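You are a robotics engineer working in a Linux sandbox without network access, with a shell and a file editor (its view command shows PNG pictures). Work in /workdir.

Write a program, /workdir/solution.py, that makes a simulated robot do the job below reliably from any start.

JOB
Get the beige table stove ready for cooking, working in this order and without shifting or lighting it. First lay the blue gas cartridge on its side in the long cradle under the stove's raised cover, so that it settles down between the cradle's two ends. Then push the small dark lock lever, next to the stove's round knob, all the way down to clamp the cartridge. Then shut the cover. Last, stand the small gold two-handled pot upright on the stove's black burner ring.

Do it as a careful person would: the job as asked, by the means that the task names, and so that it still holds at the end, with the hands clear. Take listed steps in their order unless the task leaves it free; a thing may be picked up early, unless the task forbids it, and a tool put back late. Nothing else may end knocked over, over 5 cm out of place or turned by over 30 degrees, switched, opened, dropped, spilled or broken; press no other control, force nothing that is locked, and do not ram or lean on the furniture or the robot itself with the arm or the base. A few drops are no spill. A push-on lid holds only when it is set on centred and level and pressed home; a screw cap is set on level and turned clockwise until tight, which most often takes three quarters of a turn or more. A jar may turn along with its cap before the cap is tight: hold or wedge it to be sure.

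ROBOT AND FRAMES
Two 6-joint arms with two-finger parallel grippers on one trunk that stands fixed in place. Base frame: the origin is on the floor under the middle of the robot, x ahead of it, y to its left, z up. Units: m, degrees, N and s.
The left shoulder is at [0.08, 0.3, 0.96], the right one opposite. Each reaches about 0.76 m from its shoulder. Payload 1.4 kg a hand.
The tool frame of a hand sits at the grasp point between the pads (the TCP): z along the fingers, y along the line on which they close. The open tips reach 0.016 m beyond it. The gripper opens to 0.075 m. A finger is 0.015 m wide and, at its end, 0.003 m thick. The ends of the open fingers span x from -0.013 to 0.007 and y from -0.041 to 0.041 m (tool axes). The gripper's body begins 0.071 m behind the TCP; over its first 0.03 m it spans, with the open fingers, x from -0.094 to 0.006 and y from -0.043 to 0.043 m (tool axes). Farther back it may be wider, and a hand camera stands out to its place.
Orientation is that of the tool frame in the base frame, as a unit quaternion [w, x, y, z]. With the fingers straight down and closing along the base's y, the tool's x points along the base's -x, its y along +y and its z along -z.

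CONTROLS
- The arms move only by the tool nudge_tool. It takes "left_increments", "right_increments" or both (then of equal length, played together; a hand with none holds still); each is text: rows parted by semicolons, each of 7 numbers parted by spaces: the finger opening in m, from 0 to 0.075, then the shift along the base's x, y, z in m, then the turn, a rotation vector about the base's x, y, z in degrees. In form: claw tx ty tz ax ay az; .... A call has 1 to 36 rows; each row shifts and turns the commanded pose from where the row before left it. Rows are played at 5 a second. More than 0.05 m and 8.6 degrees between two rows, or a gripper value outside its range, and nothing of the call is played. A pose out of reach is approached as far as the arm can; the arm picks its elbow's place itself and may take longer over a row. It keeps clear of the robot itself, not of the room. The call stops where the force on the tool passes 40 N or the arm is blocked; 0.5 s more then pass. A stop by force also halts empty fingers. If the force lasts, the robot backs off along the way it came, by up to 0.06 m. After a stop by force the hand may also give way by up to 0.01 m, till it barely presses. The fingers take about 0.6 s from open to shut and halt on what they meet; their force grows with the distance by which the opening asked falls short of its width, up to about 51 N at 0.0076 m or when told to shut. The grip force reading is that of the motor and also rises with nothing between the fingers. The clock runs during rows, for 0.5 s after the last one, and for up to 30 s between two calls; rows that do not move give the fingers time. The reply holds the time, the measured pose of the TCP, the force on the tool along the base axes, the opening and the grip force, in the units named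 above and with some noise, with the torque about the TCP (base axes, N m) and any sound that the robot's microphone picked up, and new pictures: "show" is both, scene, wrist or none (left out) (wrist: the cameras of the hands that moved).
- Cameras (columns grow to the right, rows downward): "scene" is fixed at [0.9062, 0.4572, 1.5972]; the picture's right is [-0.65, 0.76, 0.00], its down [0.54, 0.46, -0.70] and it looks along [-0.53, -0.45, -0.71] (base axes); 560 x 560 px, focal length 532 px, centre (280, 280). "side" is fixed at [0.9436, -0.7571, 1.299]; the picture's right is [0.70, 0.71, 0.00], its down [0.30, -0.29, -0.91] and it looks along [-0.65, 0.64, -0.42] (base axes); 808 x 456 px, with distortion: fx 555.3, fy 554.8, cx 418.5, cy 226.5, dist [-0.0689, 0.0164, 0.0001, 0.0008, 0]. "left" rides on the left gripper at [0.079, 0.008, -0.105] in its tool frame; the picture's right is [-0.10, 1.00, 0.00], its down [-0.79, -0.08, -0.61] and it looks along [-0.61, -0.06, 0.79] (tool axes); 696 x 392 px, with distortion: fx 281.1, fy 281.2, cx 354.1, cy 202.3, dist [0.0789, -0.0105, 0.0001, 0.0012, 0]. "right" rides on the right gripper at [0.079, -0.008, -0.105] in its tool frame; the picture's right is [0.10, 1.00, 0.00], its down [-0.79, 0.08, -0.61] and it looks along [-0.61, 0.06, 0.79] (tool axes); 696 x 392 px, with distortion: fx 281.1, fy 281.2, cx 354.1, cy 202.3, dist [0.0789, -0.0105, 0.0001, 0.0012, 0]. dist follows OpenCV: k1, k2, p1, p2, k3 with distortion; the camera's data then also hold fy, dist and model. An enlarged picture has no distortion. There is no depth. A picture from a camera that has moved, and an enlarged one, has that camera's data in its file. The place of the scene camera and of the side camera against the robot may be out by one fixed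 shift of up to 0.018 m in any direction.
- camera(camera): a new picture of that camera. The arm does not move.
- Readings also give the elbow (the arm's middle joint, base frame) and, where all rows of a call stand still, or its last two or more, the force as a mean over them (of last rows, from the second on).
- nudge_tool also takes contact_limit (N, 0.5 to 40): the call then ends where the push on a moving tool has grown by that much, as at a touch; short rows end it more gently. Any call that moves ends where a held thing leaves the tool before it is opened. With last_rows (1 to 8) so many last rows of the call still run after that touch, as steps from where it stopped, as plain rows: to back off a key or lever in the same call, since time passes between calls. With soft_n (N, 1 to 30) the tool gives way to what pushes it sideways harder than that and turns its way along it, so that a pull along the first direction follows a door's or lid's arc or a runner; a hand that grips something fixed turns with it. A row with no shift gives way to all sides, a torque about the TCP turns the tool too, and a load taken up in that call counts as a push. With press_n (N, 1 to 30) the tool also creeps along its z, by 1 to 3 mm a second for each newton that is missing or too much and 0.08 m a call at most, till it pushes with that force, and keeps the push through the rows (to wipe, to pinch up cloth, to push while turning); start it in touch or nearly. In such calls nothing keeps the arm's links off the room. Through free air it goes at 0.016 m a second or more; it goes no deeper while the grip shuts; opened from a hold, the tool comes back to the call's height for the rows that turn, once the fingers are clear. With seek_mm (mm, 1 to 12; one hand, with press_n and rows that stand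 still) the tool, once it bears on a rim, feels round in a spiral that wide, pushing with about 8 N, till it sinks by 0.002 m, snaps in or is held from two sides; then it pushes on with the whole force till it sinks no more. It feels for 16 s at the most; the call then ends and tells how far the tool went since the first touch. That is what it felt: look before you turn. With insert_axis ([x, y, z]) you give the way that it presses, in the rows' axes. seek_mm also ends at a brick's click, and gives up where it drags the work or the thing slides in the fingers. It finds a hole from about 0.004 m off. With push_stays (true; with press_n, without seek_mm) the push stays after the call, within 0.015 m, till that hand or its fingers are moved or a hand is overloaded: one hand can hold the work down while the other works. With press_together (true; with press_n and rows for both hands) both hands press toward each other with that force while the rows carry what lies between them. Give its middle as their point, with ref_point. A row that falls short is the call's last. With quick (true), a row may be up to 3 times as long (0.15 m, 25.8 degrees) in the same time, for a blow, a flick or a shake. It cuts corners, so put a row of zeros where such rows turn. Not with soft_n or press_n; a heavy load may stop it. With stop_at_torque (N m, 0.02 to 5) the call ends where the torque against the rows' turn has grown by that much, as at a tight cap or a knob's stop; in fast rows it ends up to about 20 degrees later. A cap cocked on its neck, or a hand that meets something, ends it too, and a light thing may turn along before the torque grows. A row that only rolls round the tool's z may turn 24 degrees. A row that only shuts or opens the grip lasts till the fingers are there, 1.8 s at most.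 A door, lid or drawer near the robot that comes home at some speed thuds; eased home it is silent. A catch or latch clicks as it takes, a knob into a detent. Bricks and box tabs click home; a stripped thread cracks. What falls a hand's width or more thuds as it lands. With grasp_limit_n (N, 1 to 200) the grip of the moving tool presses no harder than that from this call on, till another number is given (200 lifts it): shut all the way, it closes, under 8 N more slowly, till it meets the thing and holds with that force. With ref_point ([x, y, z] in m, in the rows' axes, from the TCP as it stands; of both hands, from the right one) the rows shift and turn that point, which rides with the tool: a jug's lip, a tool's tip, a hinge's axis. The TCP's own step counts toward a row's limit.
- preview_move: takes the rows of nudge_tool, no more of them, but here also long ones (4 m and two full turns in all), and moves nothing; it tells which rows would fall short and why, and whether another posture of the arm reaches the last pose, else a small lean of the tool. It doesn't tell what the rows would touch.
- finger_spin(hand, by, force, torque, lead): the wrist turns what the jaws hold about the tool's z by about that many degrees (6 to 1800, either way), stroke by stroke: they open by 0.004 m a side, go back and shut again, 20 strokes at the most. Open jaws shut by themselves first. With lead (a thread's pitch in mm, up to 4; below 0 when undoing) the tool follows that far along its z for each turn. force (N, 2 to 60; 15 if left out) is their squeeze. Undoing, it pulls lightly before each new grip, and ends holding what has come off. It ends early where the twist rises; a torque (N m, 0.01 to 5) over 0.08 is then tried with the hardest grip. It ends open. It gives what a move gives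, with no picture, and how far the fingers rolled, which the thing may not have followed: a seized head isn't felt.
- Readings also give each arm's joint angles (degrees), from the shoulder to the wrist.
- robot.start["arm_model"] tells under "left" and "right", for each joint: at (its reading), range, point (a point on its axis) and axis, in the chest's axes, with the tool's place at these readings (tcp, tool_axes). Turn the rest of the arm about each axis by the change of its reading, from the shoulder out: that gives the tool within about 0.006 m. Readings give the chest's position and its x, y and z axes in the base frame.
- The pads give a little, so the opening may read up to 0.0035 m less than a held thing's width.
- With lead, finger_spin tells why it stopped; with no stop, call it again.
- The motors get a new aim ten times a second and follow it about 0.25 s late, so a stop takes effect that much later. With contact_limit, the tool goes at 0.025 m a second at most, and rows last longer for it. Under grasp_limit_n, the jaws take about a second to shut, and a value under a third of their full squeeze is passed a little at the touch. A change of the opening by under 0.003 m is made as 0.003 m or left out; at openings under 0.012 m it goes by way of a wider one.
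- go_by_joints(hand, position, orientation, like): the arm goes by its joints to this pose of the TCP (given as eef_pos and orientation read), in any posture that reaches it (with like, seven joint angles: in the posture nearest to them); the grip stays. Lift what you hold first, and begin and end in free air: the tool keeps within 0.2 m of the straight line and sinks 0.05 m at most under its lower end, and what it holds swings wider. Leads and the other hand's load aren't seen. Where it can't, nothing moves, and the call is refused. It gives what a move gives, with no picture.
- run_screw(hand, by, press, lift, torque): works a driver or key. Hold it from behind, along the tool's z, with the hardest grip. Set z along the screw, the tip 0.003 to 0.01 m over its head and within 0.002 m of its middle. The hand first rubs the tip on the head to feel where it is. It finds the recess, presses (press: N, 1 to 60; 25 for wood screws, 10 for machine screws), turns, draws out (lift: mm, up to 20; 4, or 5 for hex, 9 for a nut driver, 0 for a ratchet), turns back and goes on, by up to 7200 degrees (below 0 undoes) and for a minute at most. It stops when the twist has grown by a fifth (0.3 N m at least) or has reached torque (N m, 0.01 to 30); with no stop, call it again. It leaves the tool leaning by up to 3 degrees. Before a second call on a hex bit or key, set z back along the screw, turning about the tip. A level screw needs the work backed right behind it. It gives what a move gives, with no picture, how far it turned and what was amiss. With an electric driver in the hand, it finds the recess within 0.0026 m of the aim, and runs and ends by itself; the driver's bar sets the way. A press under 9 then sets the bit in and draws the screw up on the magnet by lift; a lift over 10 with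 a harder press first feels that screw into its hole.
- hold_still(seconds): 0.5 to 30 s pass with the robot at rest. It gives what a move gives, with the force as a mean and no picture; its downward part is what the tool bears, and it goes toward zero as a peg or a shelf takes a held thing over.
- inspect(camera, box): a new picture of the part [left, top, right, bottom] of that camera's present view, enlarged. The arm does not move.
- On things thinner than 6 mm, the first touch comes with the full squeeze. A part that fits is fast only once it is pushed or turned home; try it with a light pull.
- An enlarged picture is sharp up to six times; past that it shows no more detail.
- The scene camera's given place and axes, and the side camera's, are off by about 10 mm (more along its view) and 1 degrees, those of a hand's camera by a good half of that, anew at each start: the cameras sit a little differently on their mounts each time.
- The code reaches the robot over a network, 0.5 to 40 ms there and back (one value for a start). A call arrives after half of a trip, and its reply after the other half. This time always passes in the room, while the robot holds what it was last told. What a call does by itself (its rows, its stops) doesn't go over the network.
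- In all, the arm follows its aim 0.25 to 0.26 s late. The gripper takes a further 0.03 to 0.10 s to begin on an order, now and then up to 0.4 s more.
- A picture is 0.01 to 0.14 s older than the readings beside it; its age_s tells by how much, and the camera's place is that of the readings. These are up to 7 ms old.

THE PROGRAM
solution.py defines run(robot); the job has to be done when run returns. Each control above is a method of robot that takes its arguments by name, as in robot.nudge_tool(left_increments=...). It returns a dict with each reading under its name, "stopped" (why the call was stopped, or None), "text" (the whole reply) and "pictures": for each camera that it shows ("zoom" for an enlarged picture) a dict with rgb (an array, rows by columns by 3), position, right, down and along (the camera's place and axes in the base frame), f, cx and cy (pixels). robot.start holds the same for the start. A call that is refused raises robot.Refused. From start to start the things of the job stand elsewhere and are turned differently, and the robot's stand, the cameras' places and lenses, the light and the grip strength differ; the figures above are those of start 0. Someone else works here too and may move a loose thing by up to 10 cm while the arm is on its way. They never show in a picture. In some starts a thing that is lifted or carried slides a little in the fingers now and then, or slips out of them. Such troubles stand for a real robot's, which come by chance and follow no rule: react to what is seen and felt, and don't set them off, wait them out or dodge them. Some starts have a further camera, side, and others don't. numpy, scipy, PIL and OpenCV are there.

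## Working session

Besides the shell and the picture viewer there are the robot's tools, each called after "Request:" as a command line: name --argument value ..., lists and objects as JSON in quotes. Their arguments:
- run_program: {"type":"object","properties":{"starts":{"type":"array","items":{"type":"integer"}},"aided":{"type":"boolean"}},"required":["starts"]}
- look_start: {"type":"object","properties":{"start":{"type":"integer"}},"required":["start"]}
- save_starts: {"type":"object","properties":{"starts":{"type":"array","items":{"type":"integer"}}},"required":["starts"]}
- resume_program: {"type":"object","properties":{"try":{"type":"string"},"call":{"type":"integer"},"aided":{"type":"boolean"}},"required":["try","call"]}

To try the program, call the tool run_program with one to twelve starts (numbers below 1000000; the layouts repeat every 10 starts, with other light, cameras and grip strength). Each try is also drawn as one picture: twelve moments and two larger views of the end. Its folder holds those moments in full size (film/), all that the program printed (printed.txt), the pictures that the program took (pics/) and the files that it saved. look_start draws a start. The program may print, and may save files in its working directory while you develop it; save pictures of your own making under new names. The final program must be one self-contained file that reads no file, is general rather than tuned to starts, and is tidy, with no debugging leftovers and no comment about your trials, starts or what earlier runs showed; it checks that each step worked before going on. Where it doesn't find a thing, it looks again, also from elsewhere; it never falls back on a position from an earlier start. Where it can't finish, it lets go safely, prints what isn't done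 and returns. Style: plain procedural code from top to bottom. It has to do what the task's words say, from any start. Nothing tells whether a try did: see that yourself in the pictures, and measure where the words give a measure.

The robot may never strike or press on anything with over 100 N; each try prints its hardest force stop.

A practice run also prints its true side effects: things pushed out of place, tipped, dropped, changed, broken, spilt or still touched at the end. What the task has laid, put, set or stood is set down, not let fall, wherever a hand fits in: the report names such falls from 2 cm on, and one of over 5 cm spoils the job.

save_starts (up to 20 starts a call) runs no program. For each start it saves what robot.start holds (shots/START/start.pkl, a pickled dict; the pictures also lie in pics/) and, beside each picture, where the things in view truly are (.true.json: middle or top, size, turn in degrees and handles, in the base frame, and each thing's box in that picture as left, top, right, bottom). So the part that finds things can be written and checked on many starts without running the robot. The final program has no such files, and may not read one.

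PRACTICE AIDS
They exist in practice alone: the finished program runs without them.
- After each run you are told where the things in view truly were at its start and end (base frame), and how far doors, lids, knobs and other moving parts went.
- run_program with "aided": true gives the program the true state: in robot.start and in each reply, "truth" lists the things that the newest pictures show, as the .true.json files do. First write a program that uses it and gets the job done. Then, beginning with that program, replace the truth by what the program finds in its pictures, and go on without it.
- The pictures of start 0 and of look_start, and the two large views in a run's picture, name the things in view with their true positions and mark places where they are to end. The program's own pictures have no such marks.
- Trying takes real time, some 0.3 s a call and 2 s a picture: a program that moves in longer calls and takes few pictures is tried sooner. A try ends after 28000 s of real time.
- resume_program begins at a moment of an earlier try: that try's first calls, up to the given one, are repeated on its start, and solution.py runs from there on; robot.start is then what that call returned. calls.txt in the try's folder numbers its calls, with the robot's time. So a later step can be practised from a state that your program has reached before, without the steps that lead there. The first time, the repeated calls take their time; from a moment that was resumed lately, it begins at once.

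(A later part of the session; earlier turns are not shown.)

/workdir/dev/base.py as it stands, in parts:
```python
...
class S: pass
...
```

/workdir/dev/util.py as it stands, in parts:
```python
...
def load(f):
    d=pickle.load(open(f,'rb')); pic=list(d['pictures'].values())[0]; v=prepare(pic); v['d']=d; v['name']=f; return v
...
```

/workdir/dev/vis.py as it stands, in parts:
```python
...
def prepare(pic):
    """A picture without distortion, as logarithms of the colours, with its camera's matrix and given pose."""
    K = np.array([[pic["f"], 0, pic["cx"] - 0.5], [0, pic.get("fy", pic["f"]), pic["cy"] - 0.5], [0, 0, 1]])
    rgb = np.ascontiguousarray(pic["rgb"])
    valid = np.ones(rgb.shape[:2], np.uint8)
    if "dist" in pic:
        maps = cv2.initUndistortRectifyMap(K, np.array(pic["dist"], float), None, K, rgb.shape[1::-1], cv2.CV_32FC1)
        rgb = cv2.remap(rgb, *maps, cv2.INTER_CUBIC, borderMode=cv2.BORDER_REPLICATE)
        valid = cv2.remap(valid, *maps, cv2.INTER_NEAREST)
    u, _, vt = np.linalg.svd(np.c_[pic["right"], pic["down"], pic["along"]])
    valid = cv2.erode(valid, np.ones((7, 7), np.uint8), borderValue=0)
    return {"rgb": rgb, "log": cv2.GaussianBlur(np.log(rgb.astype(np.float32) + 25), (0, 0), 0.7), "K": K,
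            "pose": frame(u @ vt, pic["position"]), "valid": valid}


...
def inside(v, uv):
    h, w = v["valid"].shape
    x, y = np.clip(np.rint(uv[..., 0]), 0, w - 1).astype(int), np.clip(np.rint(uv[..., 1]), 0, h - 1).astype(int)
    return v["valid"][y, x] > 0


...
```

View /workdir/v.png

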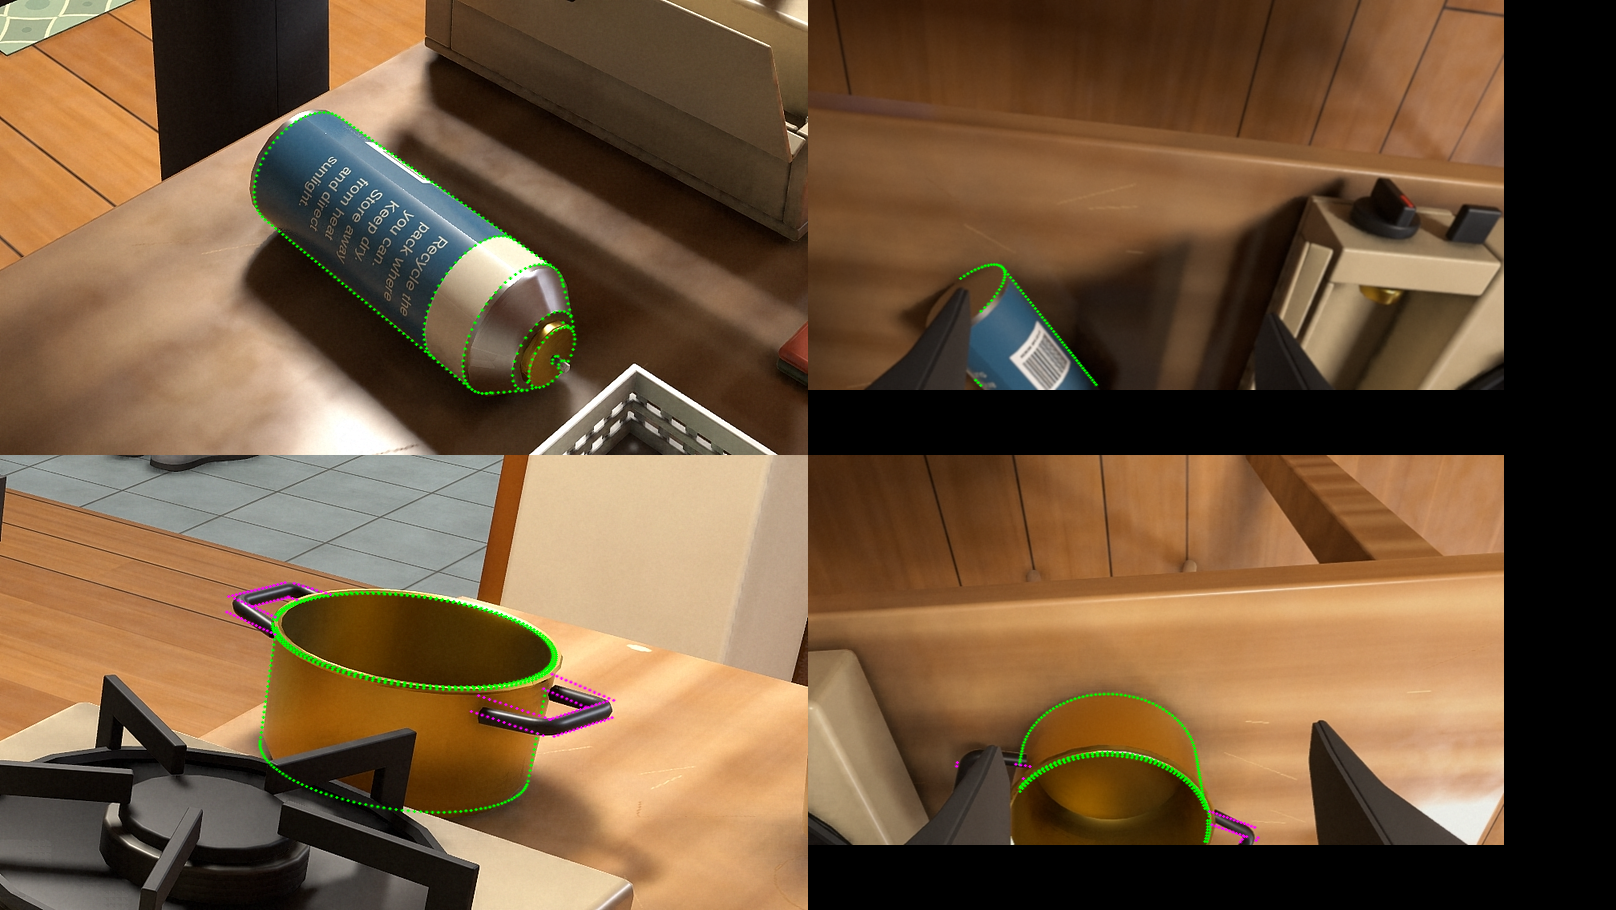

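```bash
cd /workdir; mkdir -p src; cat > src/a_head.py <<'E'
"""Get the table stove ready: cartridge in, lock lever down, cover shut, pot on the burner ring.

The things are found by laying wire models of them over the camera pictures. The stove is the reference: each
picture of it from a hand's camera tells how far that hand truly is from where its motors read it.
Poses are 4 x 4 matrices; a twist is a shift in metres and a rotation vector in degrees.
"""
from itertools import product
from types import SimpleNamespace

import cv2
import numpy as np
from scipy.spatial.transform import Rotation

HANDS = ("left", "right")
OPEN = 0.075
UP = np.array([0.0, 0.0, 1.0])

# The stove's frame: origin under its middle, x away from the knob's face, z up.
STOVE_TOP = 0.075
RING = np.array([0.0, 0.048, 0.115])
SEAT = np.array([0.014, -0.1172, 0.049])
HINGE = np.array([0.0, -0.171, 0.075])
LEVER = np.array([-0.150, -0.086, 0.057])
LEVER_TRAVEL = 0.028
COVER_OPEN = 115.0

# The cartridge's frame: origin in its middle, x toward its nozzle. The pot's: origin under it, x through a handle.
CAN_RADIUS = 0.033
POT_RADIUS = 0.069
POT_HEIGHT = 0.075


class Failed(Exception):
    """A step can't be finished."""


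# ---------------------------------------------------------------- poses

def turn(v):
    return cv2.Rodrigues(np.radians(np.asarray(v, float)))[0]


def turn_between(A, B):
    """The rotation vector that takes the axes of pose A to those of pose B."""
    return Rotation.from_matrix(B[:3, :3] @ A[:3, :3].T).as_rotvec(degrees=True)


def frame(R=np.eye(3), p=(0, 0, 0)):
    T = np.eye(4)
    T[:3, :3], T[:3, 3] = R, p
    return T


def apply(T, P):
    return np.asarray(P, float) @ T[:3, :3].T + T[:3, 3]


def shifted(T, d):
    return frame(T[:3, :3], T[:3, 3] + d)


def twisted(T, x, pivot=None):
    """The pose moved by a twist about a pivot, by default its own origin."""
    R, c = turn(x[3:]), T[:3, 3] if pivot is None else pivot
    return frame(R @ T[:3, :3], R @ (T[:3, 3] - c) + c + x[:3])


def relative(A, B):
    """Pose B in the frame A."""
    return np.linalg.solve(A, B)


def heading(d):
    return float(np.degrees(np.arctan2(d[1], d[0])))


def yawed(yaw, p):
    return frame(turn([0, 0, yaw]), p)


def pointing(p, yaw, tilt=0.0, roll=0.0):
    """A tool pose with the fingers down, their tips leaning by tilt toward yaw and by roll to the left of it."""
    return frame(turn([0, 0, yaw]) @ turn([roll, 0, 0]) @ turn([0, 180 - tilt, 0]), p)


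def spread(shift, angle, axes=np.eye(3)):
    """Covariance of a twist from its deviations along and about the given axes."""
    A = np.kron(np.eye(2), axes)
    return A @ np.diag(np.r_[np.broadcast_to(shift, 3), np.broadcast_to(angle, 3)] ** 2) @ A.T


E
cat > src/b_models.py <<'E'
# ---------------------------------------------------------------- shapes

def solid(a, b, dark=False, drawn="abs"):
    """Convex body between the polygons a and b. drawn names the edges to look for: of a, of b, of the sides."""
    a, b = np.array(a, float), np.array(b, float)
    n, i = len(a), np.arange(len(a))
    a2, b2 = np.roll(a, -1, 0), np.roll(b, -1, 0)
    normals = np.vstack([np.cross(a2 - a, b - a), np.cross(a[1] - a[0], a[2] - a[0]),
                         np.cross(b[1] - b[0], b[2] - b[0])])
    anchors = np.vstack([a, a[0], b[0]])
    normals /= np.linalg.norm(normals, axis=1)[:, None]
    normals *= np.sign(((anchors - (a + b).mean(0) / 2) * normals).sum(1))[:, None]
    return {"a": a, "b": b, "normals": normals, "offsets": (normals * anchors).sum(1), "dark": dark,
            "from": np.vstack([a, b, a]), "to": np.vstack([a2, b2, b]),
            "drawn": np.repeat([c in drawn for c in "abs"], n),
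            "faces": np.c_[np.tile(i, 3), np.r_[np.full(n, n), np.full(n, n + 1), (i - 1) % n]]}


def block(x, y, z, T=np.eye(4), **looks):
    corners = [(x[0], y[0]), (x[1], y[0]), (x[1], y[1]), (x[0], y[1])]
    return solid(*[apply(T, [(u, v, zi) for u, v in corners]) for zi in z], **looks)


def drum(r, z, T=np.eye(4), sides=32, **looks):
    t = np.arange(sides) * 2 * np.pi / sides
    return solid(*[apply(T, np.c_[ri * np.cos(t), ri * np.sin(t), np.full(sides, zi)])
                   for ri, zi in zip(np.broadcast_to(r, 2), z)], **looks)


def rod(a, b, r, **looks):
    """A level round bar from a to b."""
    d = np.subtract(b, a)
    return drum(r, (0, np.linalg.norm(d)), yawed(heading(d), a) @ frame(turn([0, 90, 0])), 12, **looks)


def placed(solids, T):
    return [solid(apply(T, s["a"]), apply(T, s["b"])) for s in solids]


def cover_shape(angle):
    T = frame(turn([angle, 0, 0]), HINGE)
    return [block((-0.135, 0.135), (0.003, 0.097), (0.0153, 0.017), T),
            block((-0.135, 0.135), (0.003, 0.0045), (0.0015, 0.0153), T),
            block((-0.029, 0.029), (0.073, 0.0925), (0.017, 0.032), T, dark=True)]


def lever_shape(down):
    return [block((-0.158, -0.135), (-0.0965, -0.0755), (0.051 - down, 0.056 - down), dark=True)]


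def body_shape():
    along_x, ring = turn([0, 90, 0]), frame(p=RING * [1, 1, 0])
    parts = [block((-0.1336, 0.1336), (-0.0717, 0.1666), (0.01, STOVE_TOP)),
             block((-0.135, -0.1124), (-0.1675, -0.0717), (0.01, STOVE_TOP)),
             block((0.1254, 0.135), (-0.1675, -0.0717), (0.01, STOVE_TOP)),
             block((-0.1124, 0.1254), (-0.1675, -0.1628), (0.01, STOVE_TOP)),
             block((-0.1124, 0.1254), (-0.1628, -0.0717), (0.01, 0.016), drawn=""),
             drum(0.1007, (STOVE_TOP, 0.085), ring, 16, dark=True),
             drum(0.036, (0.085, 0.104), ring, 16, drawn=""),
             drum(0.0185, (-0.1447, -0.135), frame(along_x, (0, -0.132, 0.042)), 16, dark=True),
             block((-0.1565, -0.1447), (-0.136, -0.128), (0.0225, 0.0615), dark=True),
             drum(0.012, (-0.1015, -0.0915), frame(along_x, SEAT * [0, 1, 1]), 12)]
    for k in range(5):
        T = ring @ yawed(72 * k, (0, 0, 0))
        parts += [block((0.0324, 0.1118), (-0.0027, 0.0027), (0.1024, RING[2]), T, dark=True),
                  block((0.097, 0.1118), (-0.0027, 0.0027), (STOVE_TOP, 0.1024), T, dark=True)]
    return parts


def can_shape():
    T = frame(turn([0, 90, 0]))
    return [drum(CAN_RADIUS, (-0.092, 0.036), T), drum(CAN_RADIUS, (0.036, 0.061), T, drawn="bs"),
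            drum((CAN_RADIUS, 0.02), (0.061, 0.079), T, drawn="bs"), drum(0.015, (0.079, 0.085), T, 16, drawn="bs"),
            drum(0.002, (0.085, 0.094), T, 6, drawn="s")]


def pot_shape(handles=True):
    parts = [drum(0.0686, (0.004, 0.072), sides=48, drawn="as"),
             drum(0.072, (0.072, 0.0745), sides=48, drawn="ab"),
             drum(0.0685, (0.0745, POT_HEIGHT), sides=48, drawn="b")]
    for s in (-1, 1) if handles else ():
        path = [(s * x, y, 0.066) for x, y in ((0.063, -0.028), (0.1035, -0.024), (0.1035, 0.024), (0.063, 0.028))]
        parts += [rod(a, b, 0.0043, dark=True, drawn="s") for a, b in zip(path, path[1:])]
    return parts


def finger_shape(opening):
    """Both fingers and their carriage, in the tool's frame."""
    cuts = [(0.0145, -0.0055, 0.0063, 0.0001, 0.0027), (-0.009, -0.025, 0.0056, 0.0004, 0.0074),
            (-0.029, -0.0427, 0.0071, 0.0017, 0.0137), (-0.058, -0.095, 0.007, 0.002, 0.027)]
    half = opening / 2
    parts = [block((-0.097, 0.008), (-max(half + 0.032, 0.05), max(half + 0.032, 0.05)), (-0.09, -0.058), drawn="")]
    for s in (-1, 1):
        rings = [[(x, s * (half + y), z) for x, y in ((x0, y0), (x1, y0), (x1, y1), (x0, y1))]
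                 for z, x0, x1, y0, y1 in cuts]
        parts += [solid(a, b, dark=True, drawn=d) for a, b, d in zip(rings, rings[1:], ("as", "s", ""))]
    return parts


def hand_shape(opening):
    """The fingers with the motor and the camera on its stalk."""
    return finger_shape(opening) + [drum(0.032, (-0.19, -0.09), frame(p=(-0.044, 0, 0)), 8),
                                    block((0.068, 0.104), (-0.026, 0.026), (-0.135, -0.095)),
                                    block((-0.02, 0.07), (-0.012, 0.012), (-0.128, -0.112))]


def skin(solids, spacing=0.009):
    """Points all over the sides of the solids."""
    points = []
    for s in solids:
        a, b = s["a"], s["b"]
        for t in np.linspace(0, 1, 2 + int(np.linalg.norm(b - a, axis=1).max() / spacing)):
            ring = a + t * (b - a)
            step = np.roll(ring, -1, 0) - ring
            for corner, d in zip(ring, step):
                n = 1 + int(np.linalg.norm(d) / spacing)
                points.append(corner + d * (np.arange(n) / n)[:, None])
    return np.vstack(points)


def gap(solids, P):
    """A lower bound of the distance between the points and the solids; below 0 where one is inside."""
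    return min((P @ s["normals"].T - s["offsets"]).max(1).min() for s in solids)


def wire(solids, spacing=0.004):
    """Points along the solids' edges, each with its direction and the normals of the two faces that meet there."""
    rows = []
    for s in solids:
        d = s["to"] - s["from"]
        length = np.linalg.norm(d, axis=1)
        count = np.maximum(1, np.round(length / spacing)).astype(int)
        e = np.repeat(np.arange(len(d)), count)
        u = np.concatenate([(np.arange(c) + 0.5) / c for c in count])
        e, u = e[s["drawn"][e]], u[s["drawn"][e]]
        rows.append(np.c_[s["from"][e] + d[e] * u[:, None], (d / length[:, None])[e], s["normals"][s["faces"][e, 0]],
                          s["normals"][s["faces"][e, 1]], np.full(len(e), s["dark"]), (length / count / spacing)[e]])
    a = np.vstack(rows)
    return {"P": a[:, :3], "along": a[:, 3:6], "N1": a[:, 6:9], "N2": a[:, 9:12], "dark": a[:, 12] > 0,
            "weight": np.minimum(a[:, 13], 1.0), "solids": solids}


def hidden(solids, P, eye):
    """Which of the points are covered by one of the solids, seen from eye."""
    covered = np.zeros(len(P), bool)
    for s in solids:
        rate = (eye - P) @ s["normals"].T
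        t = (s["offsets"] - 2e-4 - P @ s["normals"].T) / np.where(np.abs(rate) < 1e-12, 1e-12, rate)
        covered |= np.maximum(np.where(rate < 0, t, 0).max(1), 0) < np.minimum(np.where(rate < 0, 1, t).min(1), 1)
    return covered


BODY = body_shape()
CAN = can_shape()
POT = pot_shape()


E
cat > src/c_vision.py <<'E'
# ---------------------------------------------------------------- pictures

def prepare(pic):
    """A view: the picture without distortion, the logarithms of its colours, and its camera's matrix and pose."""
    K = np.array([[pic["f"], 0, pic["cx"] - 0.5], [0, pic.get("fy", pic["f"]), pic["cy"] - 0.5], [0, 0, 1]])
    rgb = np.ascontiguousarray(pic["rgb"])
    valid = np.ones(rgb.shape[:2], np.uint8)
    if pic.get("dist") is not None:
        maps = cv2.initUndistortRectifyMap(K, np.array(pic["dist"], float), None, K, rgb.shape[1::-1], cv2.CV_32FC1)
        rgb = cv2.remap(rgb, *maps, cv2.INTER_CUBIC, borderMode=cv2.BORDER_REPLICATE)
        valid = cv2.remap(valid, *maps, cv2.INTER_NEAREST)
    u, _, vt = np.linalg.svd(np.c_[pic["right"], pic["down"], pic["along"]])
    return {"log": cv2.GaussianBlur(np.log(rgb.astype(np.float32) + 25), (0, 0), 0.7), "K": K, "kept": {},
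            "pose": frame(u @ vt, pic["position"]),
            "valid": cv2.erode(valid, np.ones((7, 7), np.uint8), borderValue=0)}


def project(view, P):
    """Pixels of points in the base frame."""
    c = (P - view["pose"][:3, 3]) @ view["pose"][:3, :3]
    return c[..., :2] / np.maximum(c[..., 2:], 1e-3) * np.diag(view["K"])[:2] + view["K"][:2, 2]


def nearest(view, uv):
    """Row and column of the nearest pixel; the picture's border stands for all that lies outside."""
    h, w = view["valid"].shape
    return np.clip(np.rint(uv[..., 1]), 0, h - 1).astype(int), np.clip(np.rint(uv[..., 0]), 0, w - 1).astype(int)


def masked(view, solids, T=np.eye(4), grow=5):
    """The view without the pixels that the solids take up."""
    mask = np.zeros_like(view["valid"])
    for s in solids:
        uv = np.clip(project(view, apply(T, s["from"])), -5000, 5000)
        cv2.fillConvexPoly(mask, cv2.convexHull(np.rint(uv).astype(np.int32)), 1)
    return {**view, "valid": view["valid"] * (cv2.dilate(mask, np.ones((2 * grow + 1,) * 2, np.uint8)) == 0)}


def outline(view, model, T, screens=()):
    """The edges of a model at pose T that show in the view: points, pixels, outward normals there, and weights."""
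    eye = view["pose"][:3, 3]
    own_eye = apply(np.linalg.inv(T), eye)
    ray = own_eye - model["P"]
    ray /= np.linalg.norm(ray, axis=1)[:, None]
    c1, c2 = (ray * model["N1"]).sum(1), (ray * model["N2"]).sum(1)
    rim = (c1 > 0) != (c2 > 0)
    fold = (c1 > 0.1) & (c2 > 0.1) & ((model["N1"] * model["N2"]).sum(1) < 0.6) & ~model["dark"]
    P = apply(T, model["P"])
    uv = project(view, P)
    i = np.flatnonzero((rim | fold) & (view["valid"][nearest(view, uv)] > 0))
    i = i[~hidden(model["solids"], model["P"][i], own_eye) & ~hidden(screens, P[i], eye)]
    t, out = (project(view, P[i] + 1e-4 * d @ T[:3, :3].T) - uv[i]
              for d in (model["along"][i], model["N1"][i] + model["N2"][i]))
    n = np.c_[t[:, 1], -t[:, 0]] / (np.linalg.norm(t, axis=1)[:, None] + 1e-12)
    n *= np.where((out * n).sum(1) < 0, -1, 1)[:, None]
    return {"own": model["P"][i], "uv": uv[i], "n": n, "dark": model["dark"][i],
            "weight": model["weight"][i] * np.where(rim[i], 1.0, 0.6)}


def contrast(g):
    """The grey part and the size of a change of colour, in which a change of hue counts double."""
    grey = g.mean(-1)
    return grey, np.sqrt(grey ** 2 + 4 * ((g - grey[..., None]) ** 2).mean(-1))


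def find_edges(view, o, reach):
    """For each point of an outline: how far along its normal the likeliest edge is, and how clear."""
    s = np.arange(-reach - 2, reach + 3, dtype=float)
    line = o["uv"][:, None] + s[None, :, None] * o["n"][:, None]
    side = np.c_[-o["n"][:, 1], o["n"][:, 0]][:, None]
    colours = sum(cv2.remap(view["log"], (line + k * side).astype(np.float32), None, cv2.INTER_LINEAR,
                            borderMode=cv2.BORDER_REPLICATE) for k in (-1.5, 0, 1.5)) / 3
    grey, size = contrast((colours[:, 2:] - colours[:, :-2]) / 2)
    size = np.where((grey < 0) & o["dark"][:, None], 0.2 * size, size)
    core = size[:, 1:-1]
    peak = (core >= size[:, :-2]) & (core > size[:, 2:]) & (view["valid"][nearest(view, line[:, 2:-2])] > 0)
    clear = peak * core / (core + 0.04)
    i, k = np.arange(len(clear)), (clear * np.exp(-0.5 * (s[2:-2] / (0.8 * reach)) ** 2)).argmax(1)
    a, b, c = size[i, k], size[i, k + 1], size[i, k + 2]
    return s[k + 2] + np.clip(0.5 * (a - c) / np.minimum(a - 2 * b + c, -1e-9), -1, 1), clear[i, k]


def match(view, o):
    """The share of an outline that lies on edges of the picture; little of it in view counts against it."""
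    if len(o["uv"]) == 0:
        return 0.0
    d, clear = find_edges(view, o, 3)
    return float((clear * o["weight"] * np.exp(-0.5 * (d / 1.2) ** 2)).sum() / (o["weight"].sum() + 4))


def edge_maps(view):
    """Blurred edge strength by the normal's direction: 16 maps for edges that grow lighter, 16 for any."""
    if "edges" not in view["kept"]:
        gx, gy = (cv2.Sobel(view["log"], cv2.CV_32F, dx, 1 - dx, scale=1 / 8) for dx in (1, 0))
        steps = [contrast(gx * float(np.cos(a)) + gy * float(np.sin(a))) for a in np.arange(8) * np.pi / 8]
        maps = []
        for k, (grey, size) in enumerate(steps):
            s = np.maximum(size - 1.5 * steps[(k + 4) % 8][1], 0)
            s /= s + 0.04
            maps.append([cv2.GaussianBlur(cv2.dilate(m, np.ones((5, 5), np.uint8)), (0, 0), 1.7)
                         for m in (s * (grey > 0), s * (grey < 0), s)])
        view["kept"]["edges"] = np.array([m[kind] for kind in (0, 1, 2, 2) for m in maps])
    return view["kept"]["edges"]


def rough_match(view, o, T, twists, pivot):
    """For many twists of pose T at once, how well the outline then meets edges of the picture."""
    k = np.linspace(0, len(o["uv"]) - 1, min(len(o["uv"]), 220)).astype(int)
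    channel = np.rint(np.arctan2(o["n"][k, 1], o["n"][k, 0]) * 8 / np.pi).astype(int) % 16 + 16 * ~o["dark"][k]
    P, weight = apply(T, o["own"][k]) - pivot, o["weight"][k] * (1 + o["dark"][k])
    scores = []
    for x in np.array_split(twists, 1 + len(twists) // 2000):
        R = Rotation.from_rotvec(x[:, 3:], degrees=True).as_matrix()
        row, col = nearest(view, project(view, P @ R.transpose(0, 2, 1) + pivot + x[:, None, :3]))
        scores.append((edge_maps(view)[channel, row, col] * view["valid"][row, col]) @ weight)
    return np.concatenate(scores) / weight.sum()


def refine(view, model, T, cov, pivot=None, x=np.zeros(6), screens=(), reaches=(10, 7, 5, 4, 3, 3)):
    """The twist of pose T, near x and likely under cov, that lays the model's edges on those of the picture."""
    prior = information = np.linalg.inv(cov)
    for reach in reaches:
        o = outline(view, model, twisted(T, x, pivot), screens)
        if len(o["uv"]) < 12:
            break
        d, clear = find_edges(view, o, reach)
        aim = o["uv"] + o["n"] * d[:, None]

        def miss(y):
            return ((project(view, apply(twisted(T, y, pivot), o["own"])) - aim) * o["n"]).sum(1)

        for _ in range(3):
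            r = miss(x)
            J = np.array([(miss(x + e) - r) / e.sum() for e in np.diag([1e-5] * 3 + [1e-3] * 3)]).T
            weight = 0.1 * clear * o["weight"] / (1 + (r / (0.3 * reach)) ** 2)
            information = J.T @ (J * weight[:, None]) + prior
            x = x - np.linalg.solve(information, J.T @ (weight * r) + prior @ x)
    pose = twisted(T, x, pivot)
    o = outline(view, model, pose, screens)
    return SimpleNamespace(pose=pose, twist=x, cov=np.linalg.inv(information), score=match(view, o),
                           seen=float(o["weight"].sum()), odd=float(np.sqrt(x @ prior @ x)))


def best_few(scores, places, count, apart):
    """Indices of the best scores whose places lie apart from each other."""
    scores, found = np.array(scores, float), []
    while len(found) < count and np.isfinite(scores.max()):
        found.append(int(scores.argmax()))
        scores[np.linalg.norm(places - places[found[-1]], axis=1) < apart] = -np.inf
    return found


def align(view, model, T, cov, pivot=None, screens=(), tries=4):
    """Like refine, from the best of many twists drawn from cov."""
    pivot = T[:3, 3] if pivot is None else pivot
    starts = [np.zeros(6)]
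    o = outline(view, model, T, screens)
    if len(o["uv"]) >= 12:
        twists = 1.4 * np.random.default_rng(0).standard_normal((6000, 6)) @ np.linalg.cholesky(cov).T
        middle = apply(T, o["own"].mean(0)) - pivot
        places = project(view, pivot + middle + twists[:, :3] + np.cross(np.radians(twists[:, 3:]), middle))
        starts += [twists[i] for i in best_few(rough_match(view, o, T, twists, pivot), places, tries, 5)]
    fits = [refine(view, model, T, cov, pivot, x, screens) for x in starts]
    return max(fits, key=lambda fit: fit.score * (fit.seen + 1) ** 0.3 / (1 + 0.003 * fit.odd ** 2))


def mean_over(view, image, P):
    """The mean of an image over each set of points, and the share of them that is in view."""
    row, col = nearest(view, project(view, P))
    ok = view["valid"][row, col] > 0
    return (image[row, col] * ok).sum(-1) / np.maximum(ok.sum(-1), 1), ok.mean(-1)


def grid(middle, reach, step):
    x, y = np.meshgrid(*[np.arange(-r, r + 1e-9, step) for r in np.broadcast_to(reach, 2)])
    return np.c_[x.ravel(), y.ravel(), np.zeros(x.size)] + middle


def blueness(view):
    r, g, b = cv2.split(cv2.GaussianBlur(view["log"], (0, 0), 1.5))
    return np.clip((g + b) / 2 - r - np.maximum(g - b - 0.25, 0), -0.45, 0.25)


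def goldness(view):
    r, g, b = cv2.split(cv2.GaussianBlur(view["log"], (0, 0), 1.5))
    return np.clip(g - b - np.maximum(r - g - 0.25, 0) - 2 * np.maximum(g - r, 0), 0.2, 0.75)


def can_colour(view, blue, middles, axes):
    """How much bluer than their surroundings the labels of cartridges at these places would be."""
    across = np.cross(axes, middles - view["pose"][:3, 3])
    across *= CAN_RADIUS / np.linalg.norm(across, axis=1)[:, None]
    label = np.array(list(product(np.linspace(-0.08, 0.025, 6), (-0.7, 0, 0.7))))
    around = np.array(list(product(np.linspace(-0.08, 0.05, 6), (-1.4, 1.4))) + [(-0.125, 0), (0.085, 0), (0.11, 0)])
    (inner, share), (outer, outer_share) = (
        mean_over(view, blue, middles[:, None] + axes[:, None] * p[:, :1] + across[:, None] * p[:, 1:])
        for p in (label, around))
    return np.where((share > 0.3) & (outer_share > 0.2), (inner - outer) * np.sqrt(share), 0)


def search_can(view, middle, reach, screens):
    """The best fit of a cartridge that lies with its middle at the height of the given point and near it, or None."""
    blue, bare = blueness(view), masked(view, screens, grow=2)
    spots, yaws = grid(middle, reach, 0.01), np.arange(0, 360, 10)
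    axes = np.c_[np.cos(np.radians(yaws)), np.sin(np.radians(yaws)), 0 * yaws]
    scores = np.concatenate([can_colour(bare, blue, spots, np.tile(a, (len(spots), 1))) for a in axes])
    spots, axes = np.tile(spots, (len(axes), 1)), np.repeat(axes, len(spots), 0)
    model, fits = wire(CAN, 0.003), []
    for i in best_few(scores, np.c_[spots, 0.04 * axes], 6, 0.04):
        if scores[i] > max(0.08, 0.6 * scores.max()):
            T = yawed(heading(axes[i]), spots[i])
            fit = align(view, model, T, spread((0.012, 0.006, 0.005), (0.1, 1, 5), T[:3, :3]), None, screens, 2)
            fit.colour = can_colour(bare, blue, fit.pose[None, :3, 3], fit.pose[None, :3, 0])[0]
            fits.append(fit)
    fits = [fit for fit in fits if fit.score > 0.33 and fit.colour > 0.08 and fit.seen > 40]
    return max(fits, key=lambda fit: fit.score + 0.5 * fit.colour, default=None)


def search_pot(view, middle, reach, screens):
    """The best fit of a pot that stands at the height of the given point and near it, or None."""
    gold, spots = goldness(view), grid(middle, reach, 0.008)
    t = np.arange(16) * np.pi / 8
    circle = np.c_[np.cos(t), np.sin(t), 0 * t]
    inner, share = mean_over(view, gold, spots[:, None] + np.vstack([0.03 * circle, 0.058 * circle]) + POT_HEIGHT * UP)
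    outer = mean_over(view, gold, spots[:, None] + 0.09 * circle + POT_HEIGHT * UP)[0]
    scores = np.where(share > 0.3, (inner - outer) * np.sqrt(share), 0)
    bowl, whole, fits = wire(pot_shape(handles=False), 0.003), wire(POT, 0.003), []
    handles = wire(POT[len(bowl["solids"]):], 0.003)
    for i in best_few(scores, spots, 3, 0.03):
        if scores[i] > max(0.06, 0.6 * scores.max()):
            T = align(view, bowl, frame(p=spots[i]), spread((0.01, 0.01, 0.006), (1, 1, 0.1)), None, screens, 3).pose
            cover = list(screens) + placed(bowl["solids"], T)
            turns = [T @ yawed(yaw, (0, 0, 0)) for yaw in range(0, 180, 3)]
            T = max(turns, key=lambda U: match(view, outline(view, handles, U, cover)))
            fit = refine(view, whole, T, spread(0.003, (1, 1, 3)), screens=screens, reaches=(5, 4, 3))
            fit.colour = scores[i]
            fits.append(fit)
    fits = [fit for fit in fits if fit.score > 0.3 and fit.seen > 60]
    return max(fits, key=lambda fit: fit.score + 0.5 * fit.colour, default=None)


def search_stove(view, middle, reach, shape):
    """The best fit of the stove anywhere near the given point, its knob toward the robot, or None."""
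    model, guesses = wire(shape), []
    whole = {**view, "valid": np.ones_like(view["valid"])}
    shifts = np.vstack([grid((0, 0, z), reach, 0.008) for z in (-0.05, 0, 0.05)])
    for yaw in range(-42, 43, 6):
        T = yawed(yaw, middle)
        scores = rough_match(view, outline(whole, model, T), T, np.c_[shifts, 0 * shifts], T[:3, 3])
        guesses += [(scores[i], shifted(T, shifts[i])) for i in best_few(scores, shifts, 2, 0.03)]
    guesses.sort(key=lambda guess: -guess[0])
    fits = [align(view, model, T, spread((0.015, 0.015, 0.02), (0.7, 0.7, 2)), tries=2) for _, T in guesses[:4]]
    return max((fit for fit in fits if fit.score > 0.38 and fit.seen > 200), key=lambda fit: fit.score, default=None)


E
cat > dev/lib.py <<'E'
import glob, pickle, json, sys, os, re, time
for _f in sorted(glob.glob('/workdir/src/[a-z]_*.py')): exec(compile(open(_f).read(),_f,'exec'))
def true_things(s):
    T={}
    for f in glob.glob('/workdir/shots/%d/pics/*.true.json'%(s%10)):
        for t in json.load(open(f))['things']: T[t['name']]=t
    return T
def true_poses(s):
    t=true_things(s); a,b,c=t['table stove'],t['gas cartridge'],t['small pot']
    return yawed(a['yaw']+90,[*a['centre'][:2],.78]),yawed(b['yaw']-90,b['centre']),yawed(c['yaw'],[*c['centre'][:2],.78])
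def image(v,sc=1):
    im=np.clip(np.exp(v['log'])-25,0,255).astype(np.uint8)[...,::-1].copy(); im[v['valid']==0]//=2
    return cv2.resize(im,None,fx=sc,fy=sc,interpolation=cv2.INTER_CUBIC)
def draw(v,model,T,im,screens=(),sc=1,col=(0,255,0)):
    for u in outline(v,model,T,screens)['uv']: cv2.circle(im,tuple(np.rint(((u+.5)*sc-.5)*8).astype(int).tolist()),6,col,-1,cv2.LINE_AA,3)
    return im
def tile(ims,cols,out='/workdir/v.png'):
    H=max(i.shape[0] for i in ims);W=max(i.shape[1] for i in ims); rows=(len(ims)+cols-1)//cols
    M=np.zeros((rows*H,cols*W,3),np.uint8)
    for k,i in enumerate(ims): M[k//cols*H:k//cols*H+i.shape[0],k%cols*W:k%cols*W+i.shape[1]]=i
    cv2.imwrite(out,M)
def err(T,U): return '%s %s'%(np.round((T[:3,3]-U[:3,3])*1000).astype(int),np.round(turn_between(U,T)).astype(int))
E
cat > dev/t6.py <<'E'
exec(open('/workdir/dev/lib.py').read())
shape=BODY+cover_shape(115)+lever_shape(0)
for s in map(int,sys.argv[1:]):
    d=pickle.load(open(f'shots/{s}/start.pkl','rb')); S,C,P=true_poses(s)
    v=prepare(d['pictures']['scene']); t=time.time()
    f=search_stove(v,(0.5,0,0.78),(0.2,0.25),shape); o=f'{s} {time.time()-t:.0f}s '
    if f is None: print(o,'no stove'); continue
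    o+='stove %.2f %s'%(f.score,err(f.pose,S))
    v['pose']=S@np.linalg.inv(f.pose)@v['pose']; scr=placed(shape,S); t=time.time()
    f=search_can(v,apply(S,(0,-0.35,0.033)),(0.25,0.25),scr); o+=' | %.0fs can '%(time.time()-t)+('none' if f is None else '%.2f %.2f %s'%(f.score,f.colour,err(f.pose,C))); t=time.time()
    f=search_pot(v,apply(S,(0,0.4,0)),(0.25,0.25),scr); o+=' | %.0fs pot '%(time.time()-t)+('none' if f is None else '%.2f %.2f %s'%(f.score,f.colour,err(f.pose,P)))
    print(o,flush=True)
E
export OMP_NUM_THREADS=1 OPENBLAS_NUM_THREADS=1; python3 dev/t6.py 0 1 2 3 4 5 6 7 8 9 > o1.txt 2>&1 & python3 dev/t6.py 10 11 12 13 14 15 16 17 18 19 > o2.txt 2>&1; wait; cat o1.txt o2.txt
```

```text
0 20s stove 0.71 [13 -2 -7] [0 1 0] | 2s can 0.66 0.40 [ 8 -1 -1] [0 0 0] | 3s pot 0.58 0.35 [-3  0 -5] [   2    0 -180]
1 13s stove 0.70 [-13   0 -16] [0 0 0] | 3s can 0.61 0.46 [ 2 -2  0] [0 0 0] | 3s pot 0.53 0.30 [ 0 -3  1] [ -1   1 178]
2 16s stove 0.71 [  2 -15   8] [-1  1 -1] | 6s can 0.68 0.57 [10  3  6] [0 0 0] | 5s pot 0.53 0.28 [-2 -2  5] [  -1   -2 -175]
3 20s stove 0.67 [19 17  3] [ 0  0 -1] | 5s can 0.66 0.38 [-3 -8  5] [0 0 0] | 4s pot 0.53 0.31 [  1 -34  24] [-2  0  0]
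4 15s stove 0.75 [  9  13 -11] [ 0 -1  0] | 3s can 0.74 0.35 [-19  17   1] [   0    0 -179] | 4s pot 0.61 0.31 [ -7   9 -12] [  0   0 180]
5 12s stove 0.72 [-18  -9   4] [-1  1  0] | 4s can 0.66 0.56 [-3  0  1] [0 0 1] | 3s pot 0.49 0.10 [-5 -1 11] [ 0  1 -3]
6 16s stove 0.74 [ 22 -31   2] [ 0 -1  1] | 4s can 0.55 0.37 [-3 -2  0] [0 0 0] | 6s pot 0.49 0.30 [-2 -7  8] [-1  0 -4]
7 26s stove 0.72 [ -5   4 -18] [0 0 0] | 5s can 0.57 0.31 [8 3 3] [ 0  0 -1] | 5s pot 0.37 0.20 [ 50 -19   7] [  0  -1 -42]
8 18s stove 0.64 [ 22 -26   2] [0 0 1] | 4s can 0.74 0.47 [0 1 1] [0 0 1] | 3s pot 0.57 0.45 [-1  0 -9] [ -1  -1 180]
9 22s stove 0.76 [ 5 -6  5] [0 0 0] | 6s can 0.53 0.39 [-2  5  3] [ 0  0 -1] | 3s pot 0.44 0.26 [ 4  0 10] [   1    1 -177]
10 19s stove 0.70 [13 10 -6] [ 0  0 -1] | 4s can 0.66 0.53 [11 -2  5] [0 0 0] | 3s pot 0.53 0.25 [ 0 -3  5] [ -1   3 178]
11 13s stove 0.70 [ -4 -19   5] [0 0 0] | 4s can 0.59 0.44 [ 1 -2 -1] [0 0 0] | 3s pot 0.59 0.28 [-1  0 -2] [ -2   1 180]
12 17s stove 0.76 [ -2 -11  20] [-1  0  1] | 4s can 0.69 0.53 [9 3 4] [0 0 0] | 3s pot 0.53 0.25 [-1  0  4] [   0    0 -177]
13 19s stove 0.75 [-8 13  9] [0 1 0] | 4s can 0.71 0.41 [-5 -7  0] [0 0 0] | 4s pot 0.55 0.27 [-5  5 -5] [-1 -1 -1]
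14 16s stove 0.73 [-7 32 10] [ 1  1 -1] | 4s can 0.79 0.30 [-18  12  -2] [   0    0 -179] | 4s pot 0.60 0.35 [ -6   4 -11] [  0   0 180]
15 17s stove 0.69 [ -4 -11   0] [-1  0  0] | 4s can 0.61 0.50 [-8  4 -3] [0 0 1] | 4s pot 0.51 0.28 [-1 -4  4] [-2 -1 -2]
16 12s stove 0.62 [  3  23 -19] [ 0 -1  0] | 3s can 0.61 0.38 [-7  0 -1] [0 0 0] | 4s pot 0.53 0.27 [-1 -8  9] [-2  0 -3]
17 18s stove 0.70 [  3 -13  15] [-1  0 -1] | 4s can 0.59 0.39 [10  3  4] [ 0  0 -1] | 4s pot 0.43 0.24 [ 4 -8 15] [0 0 4]
18 13s stove 0.70 [ -2 -15 -19] [ 0  0 -1] | 6s can 0.77 0.59 [1 6 3] [0 0 1] | 6s pot 0.62 0.31 [ -6  -1 -11] [   0    0 -180]
19 20s stove 0.71 [ 6 18 -7] [0 0 0] | 5s can 0.61 0.37 [6 7 0] [ 0  0 -9] | 4s pot 0.45 0.19 [-1 -2  4] [  0   0 180]
```

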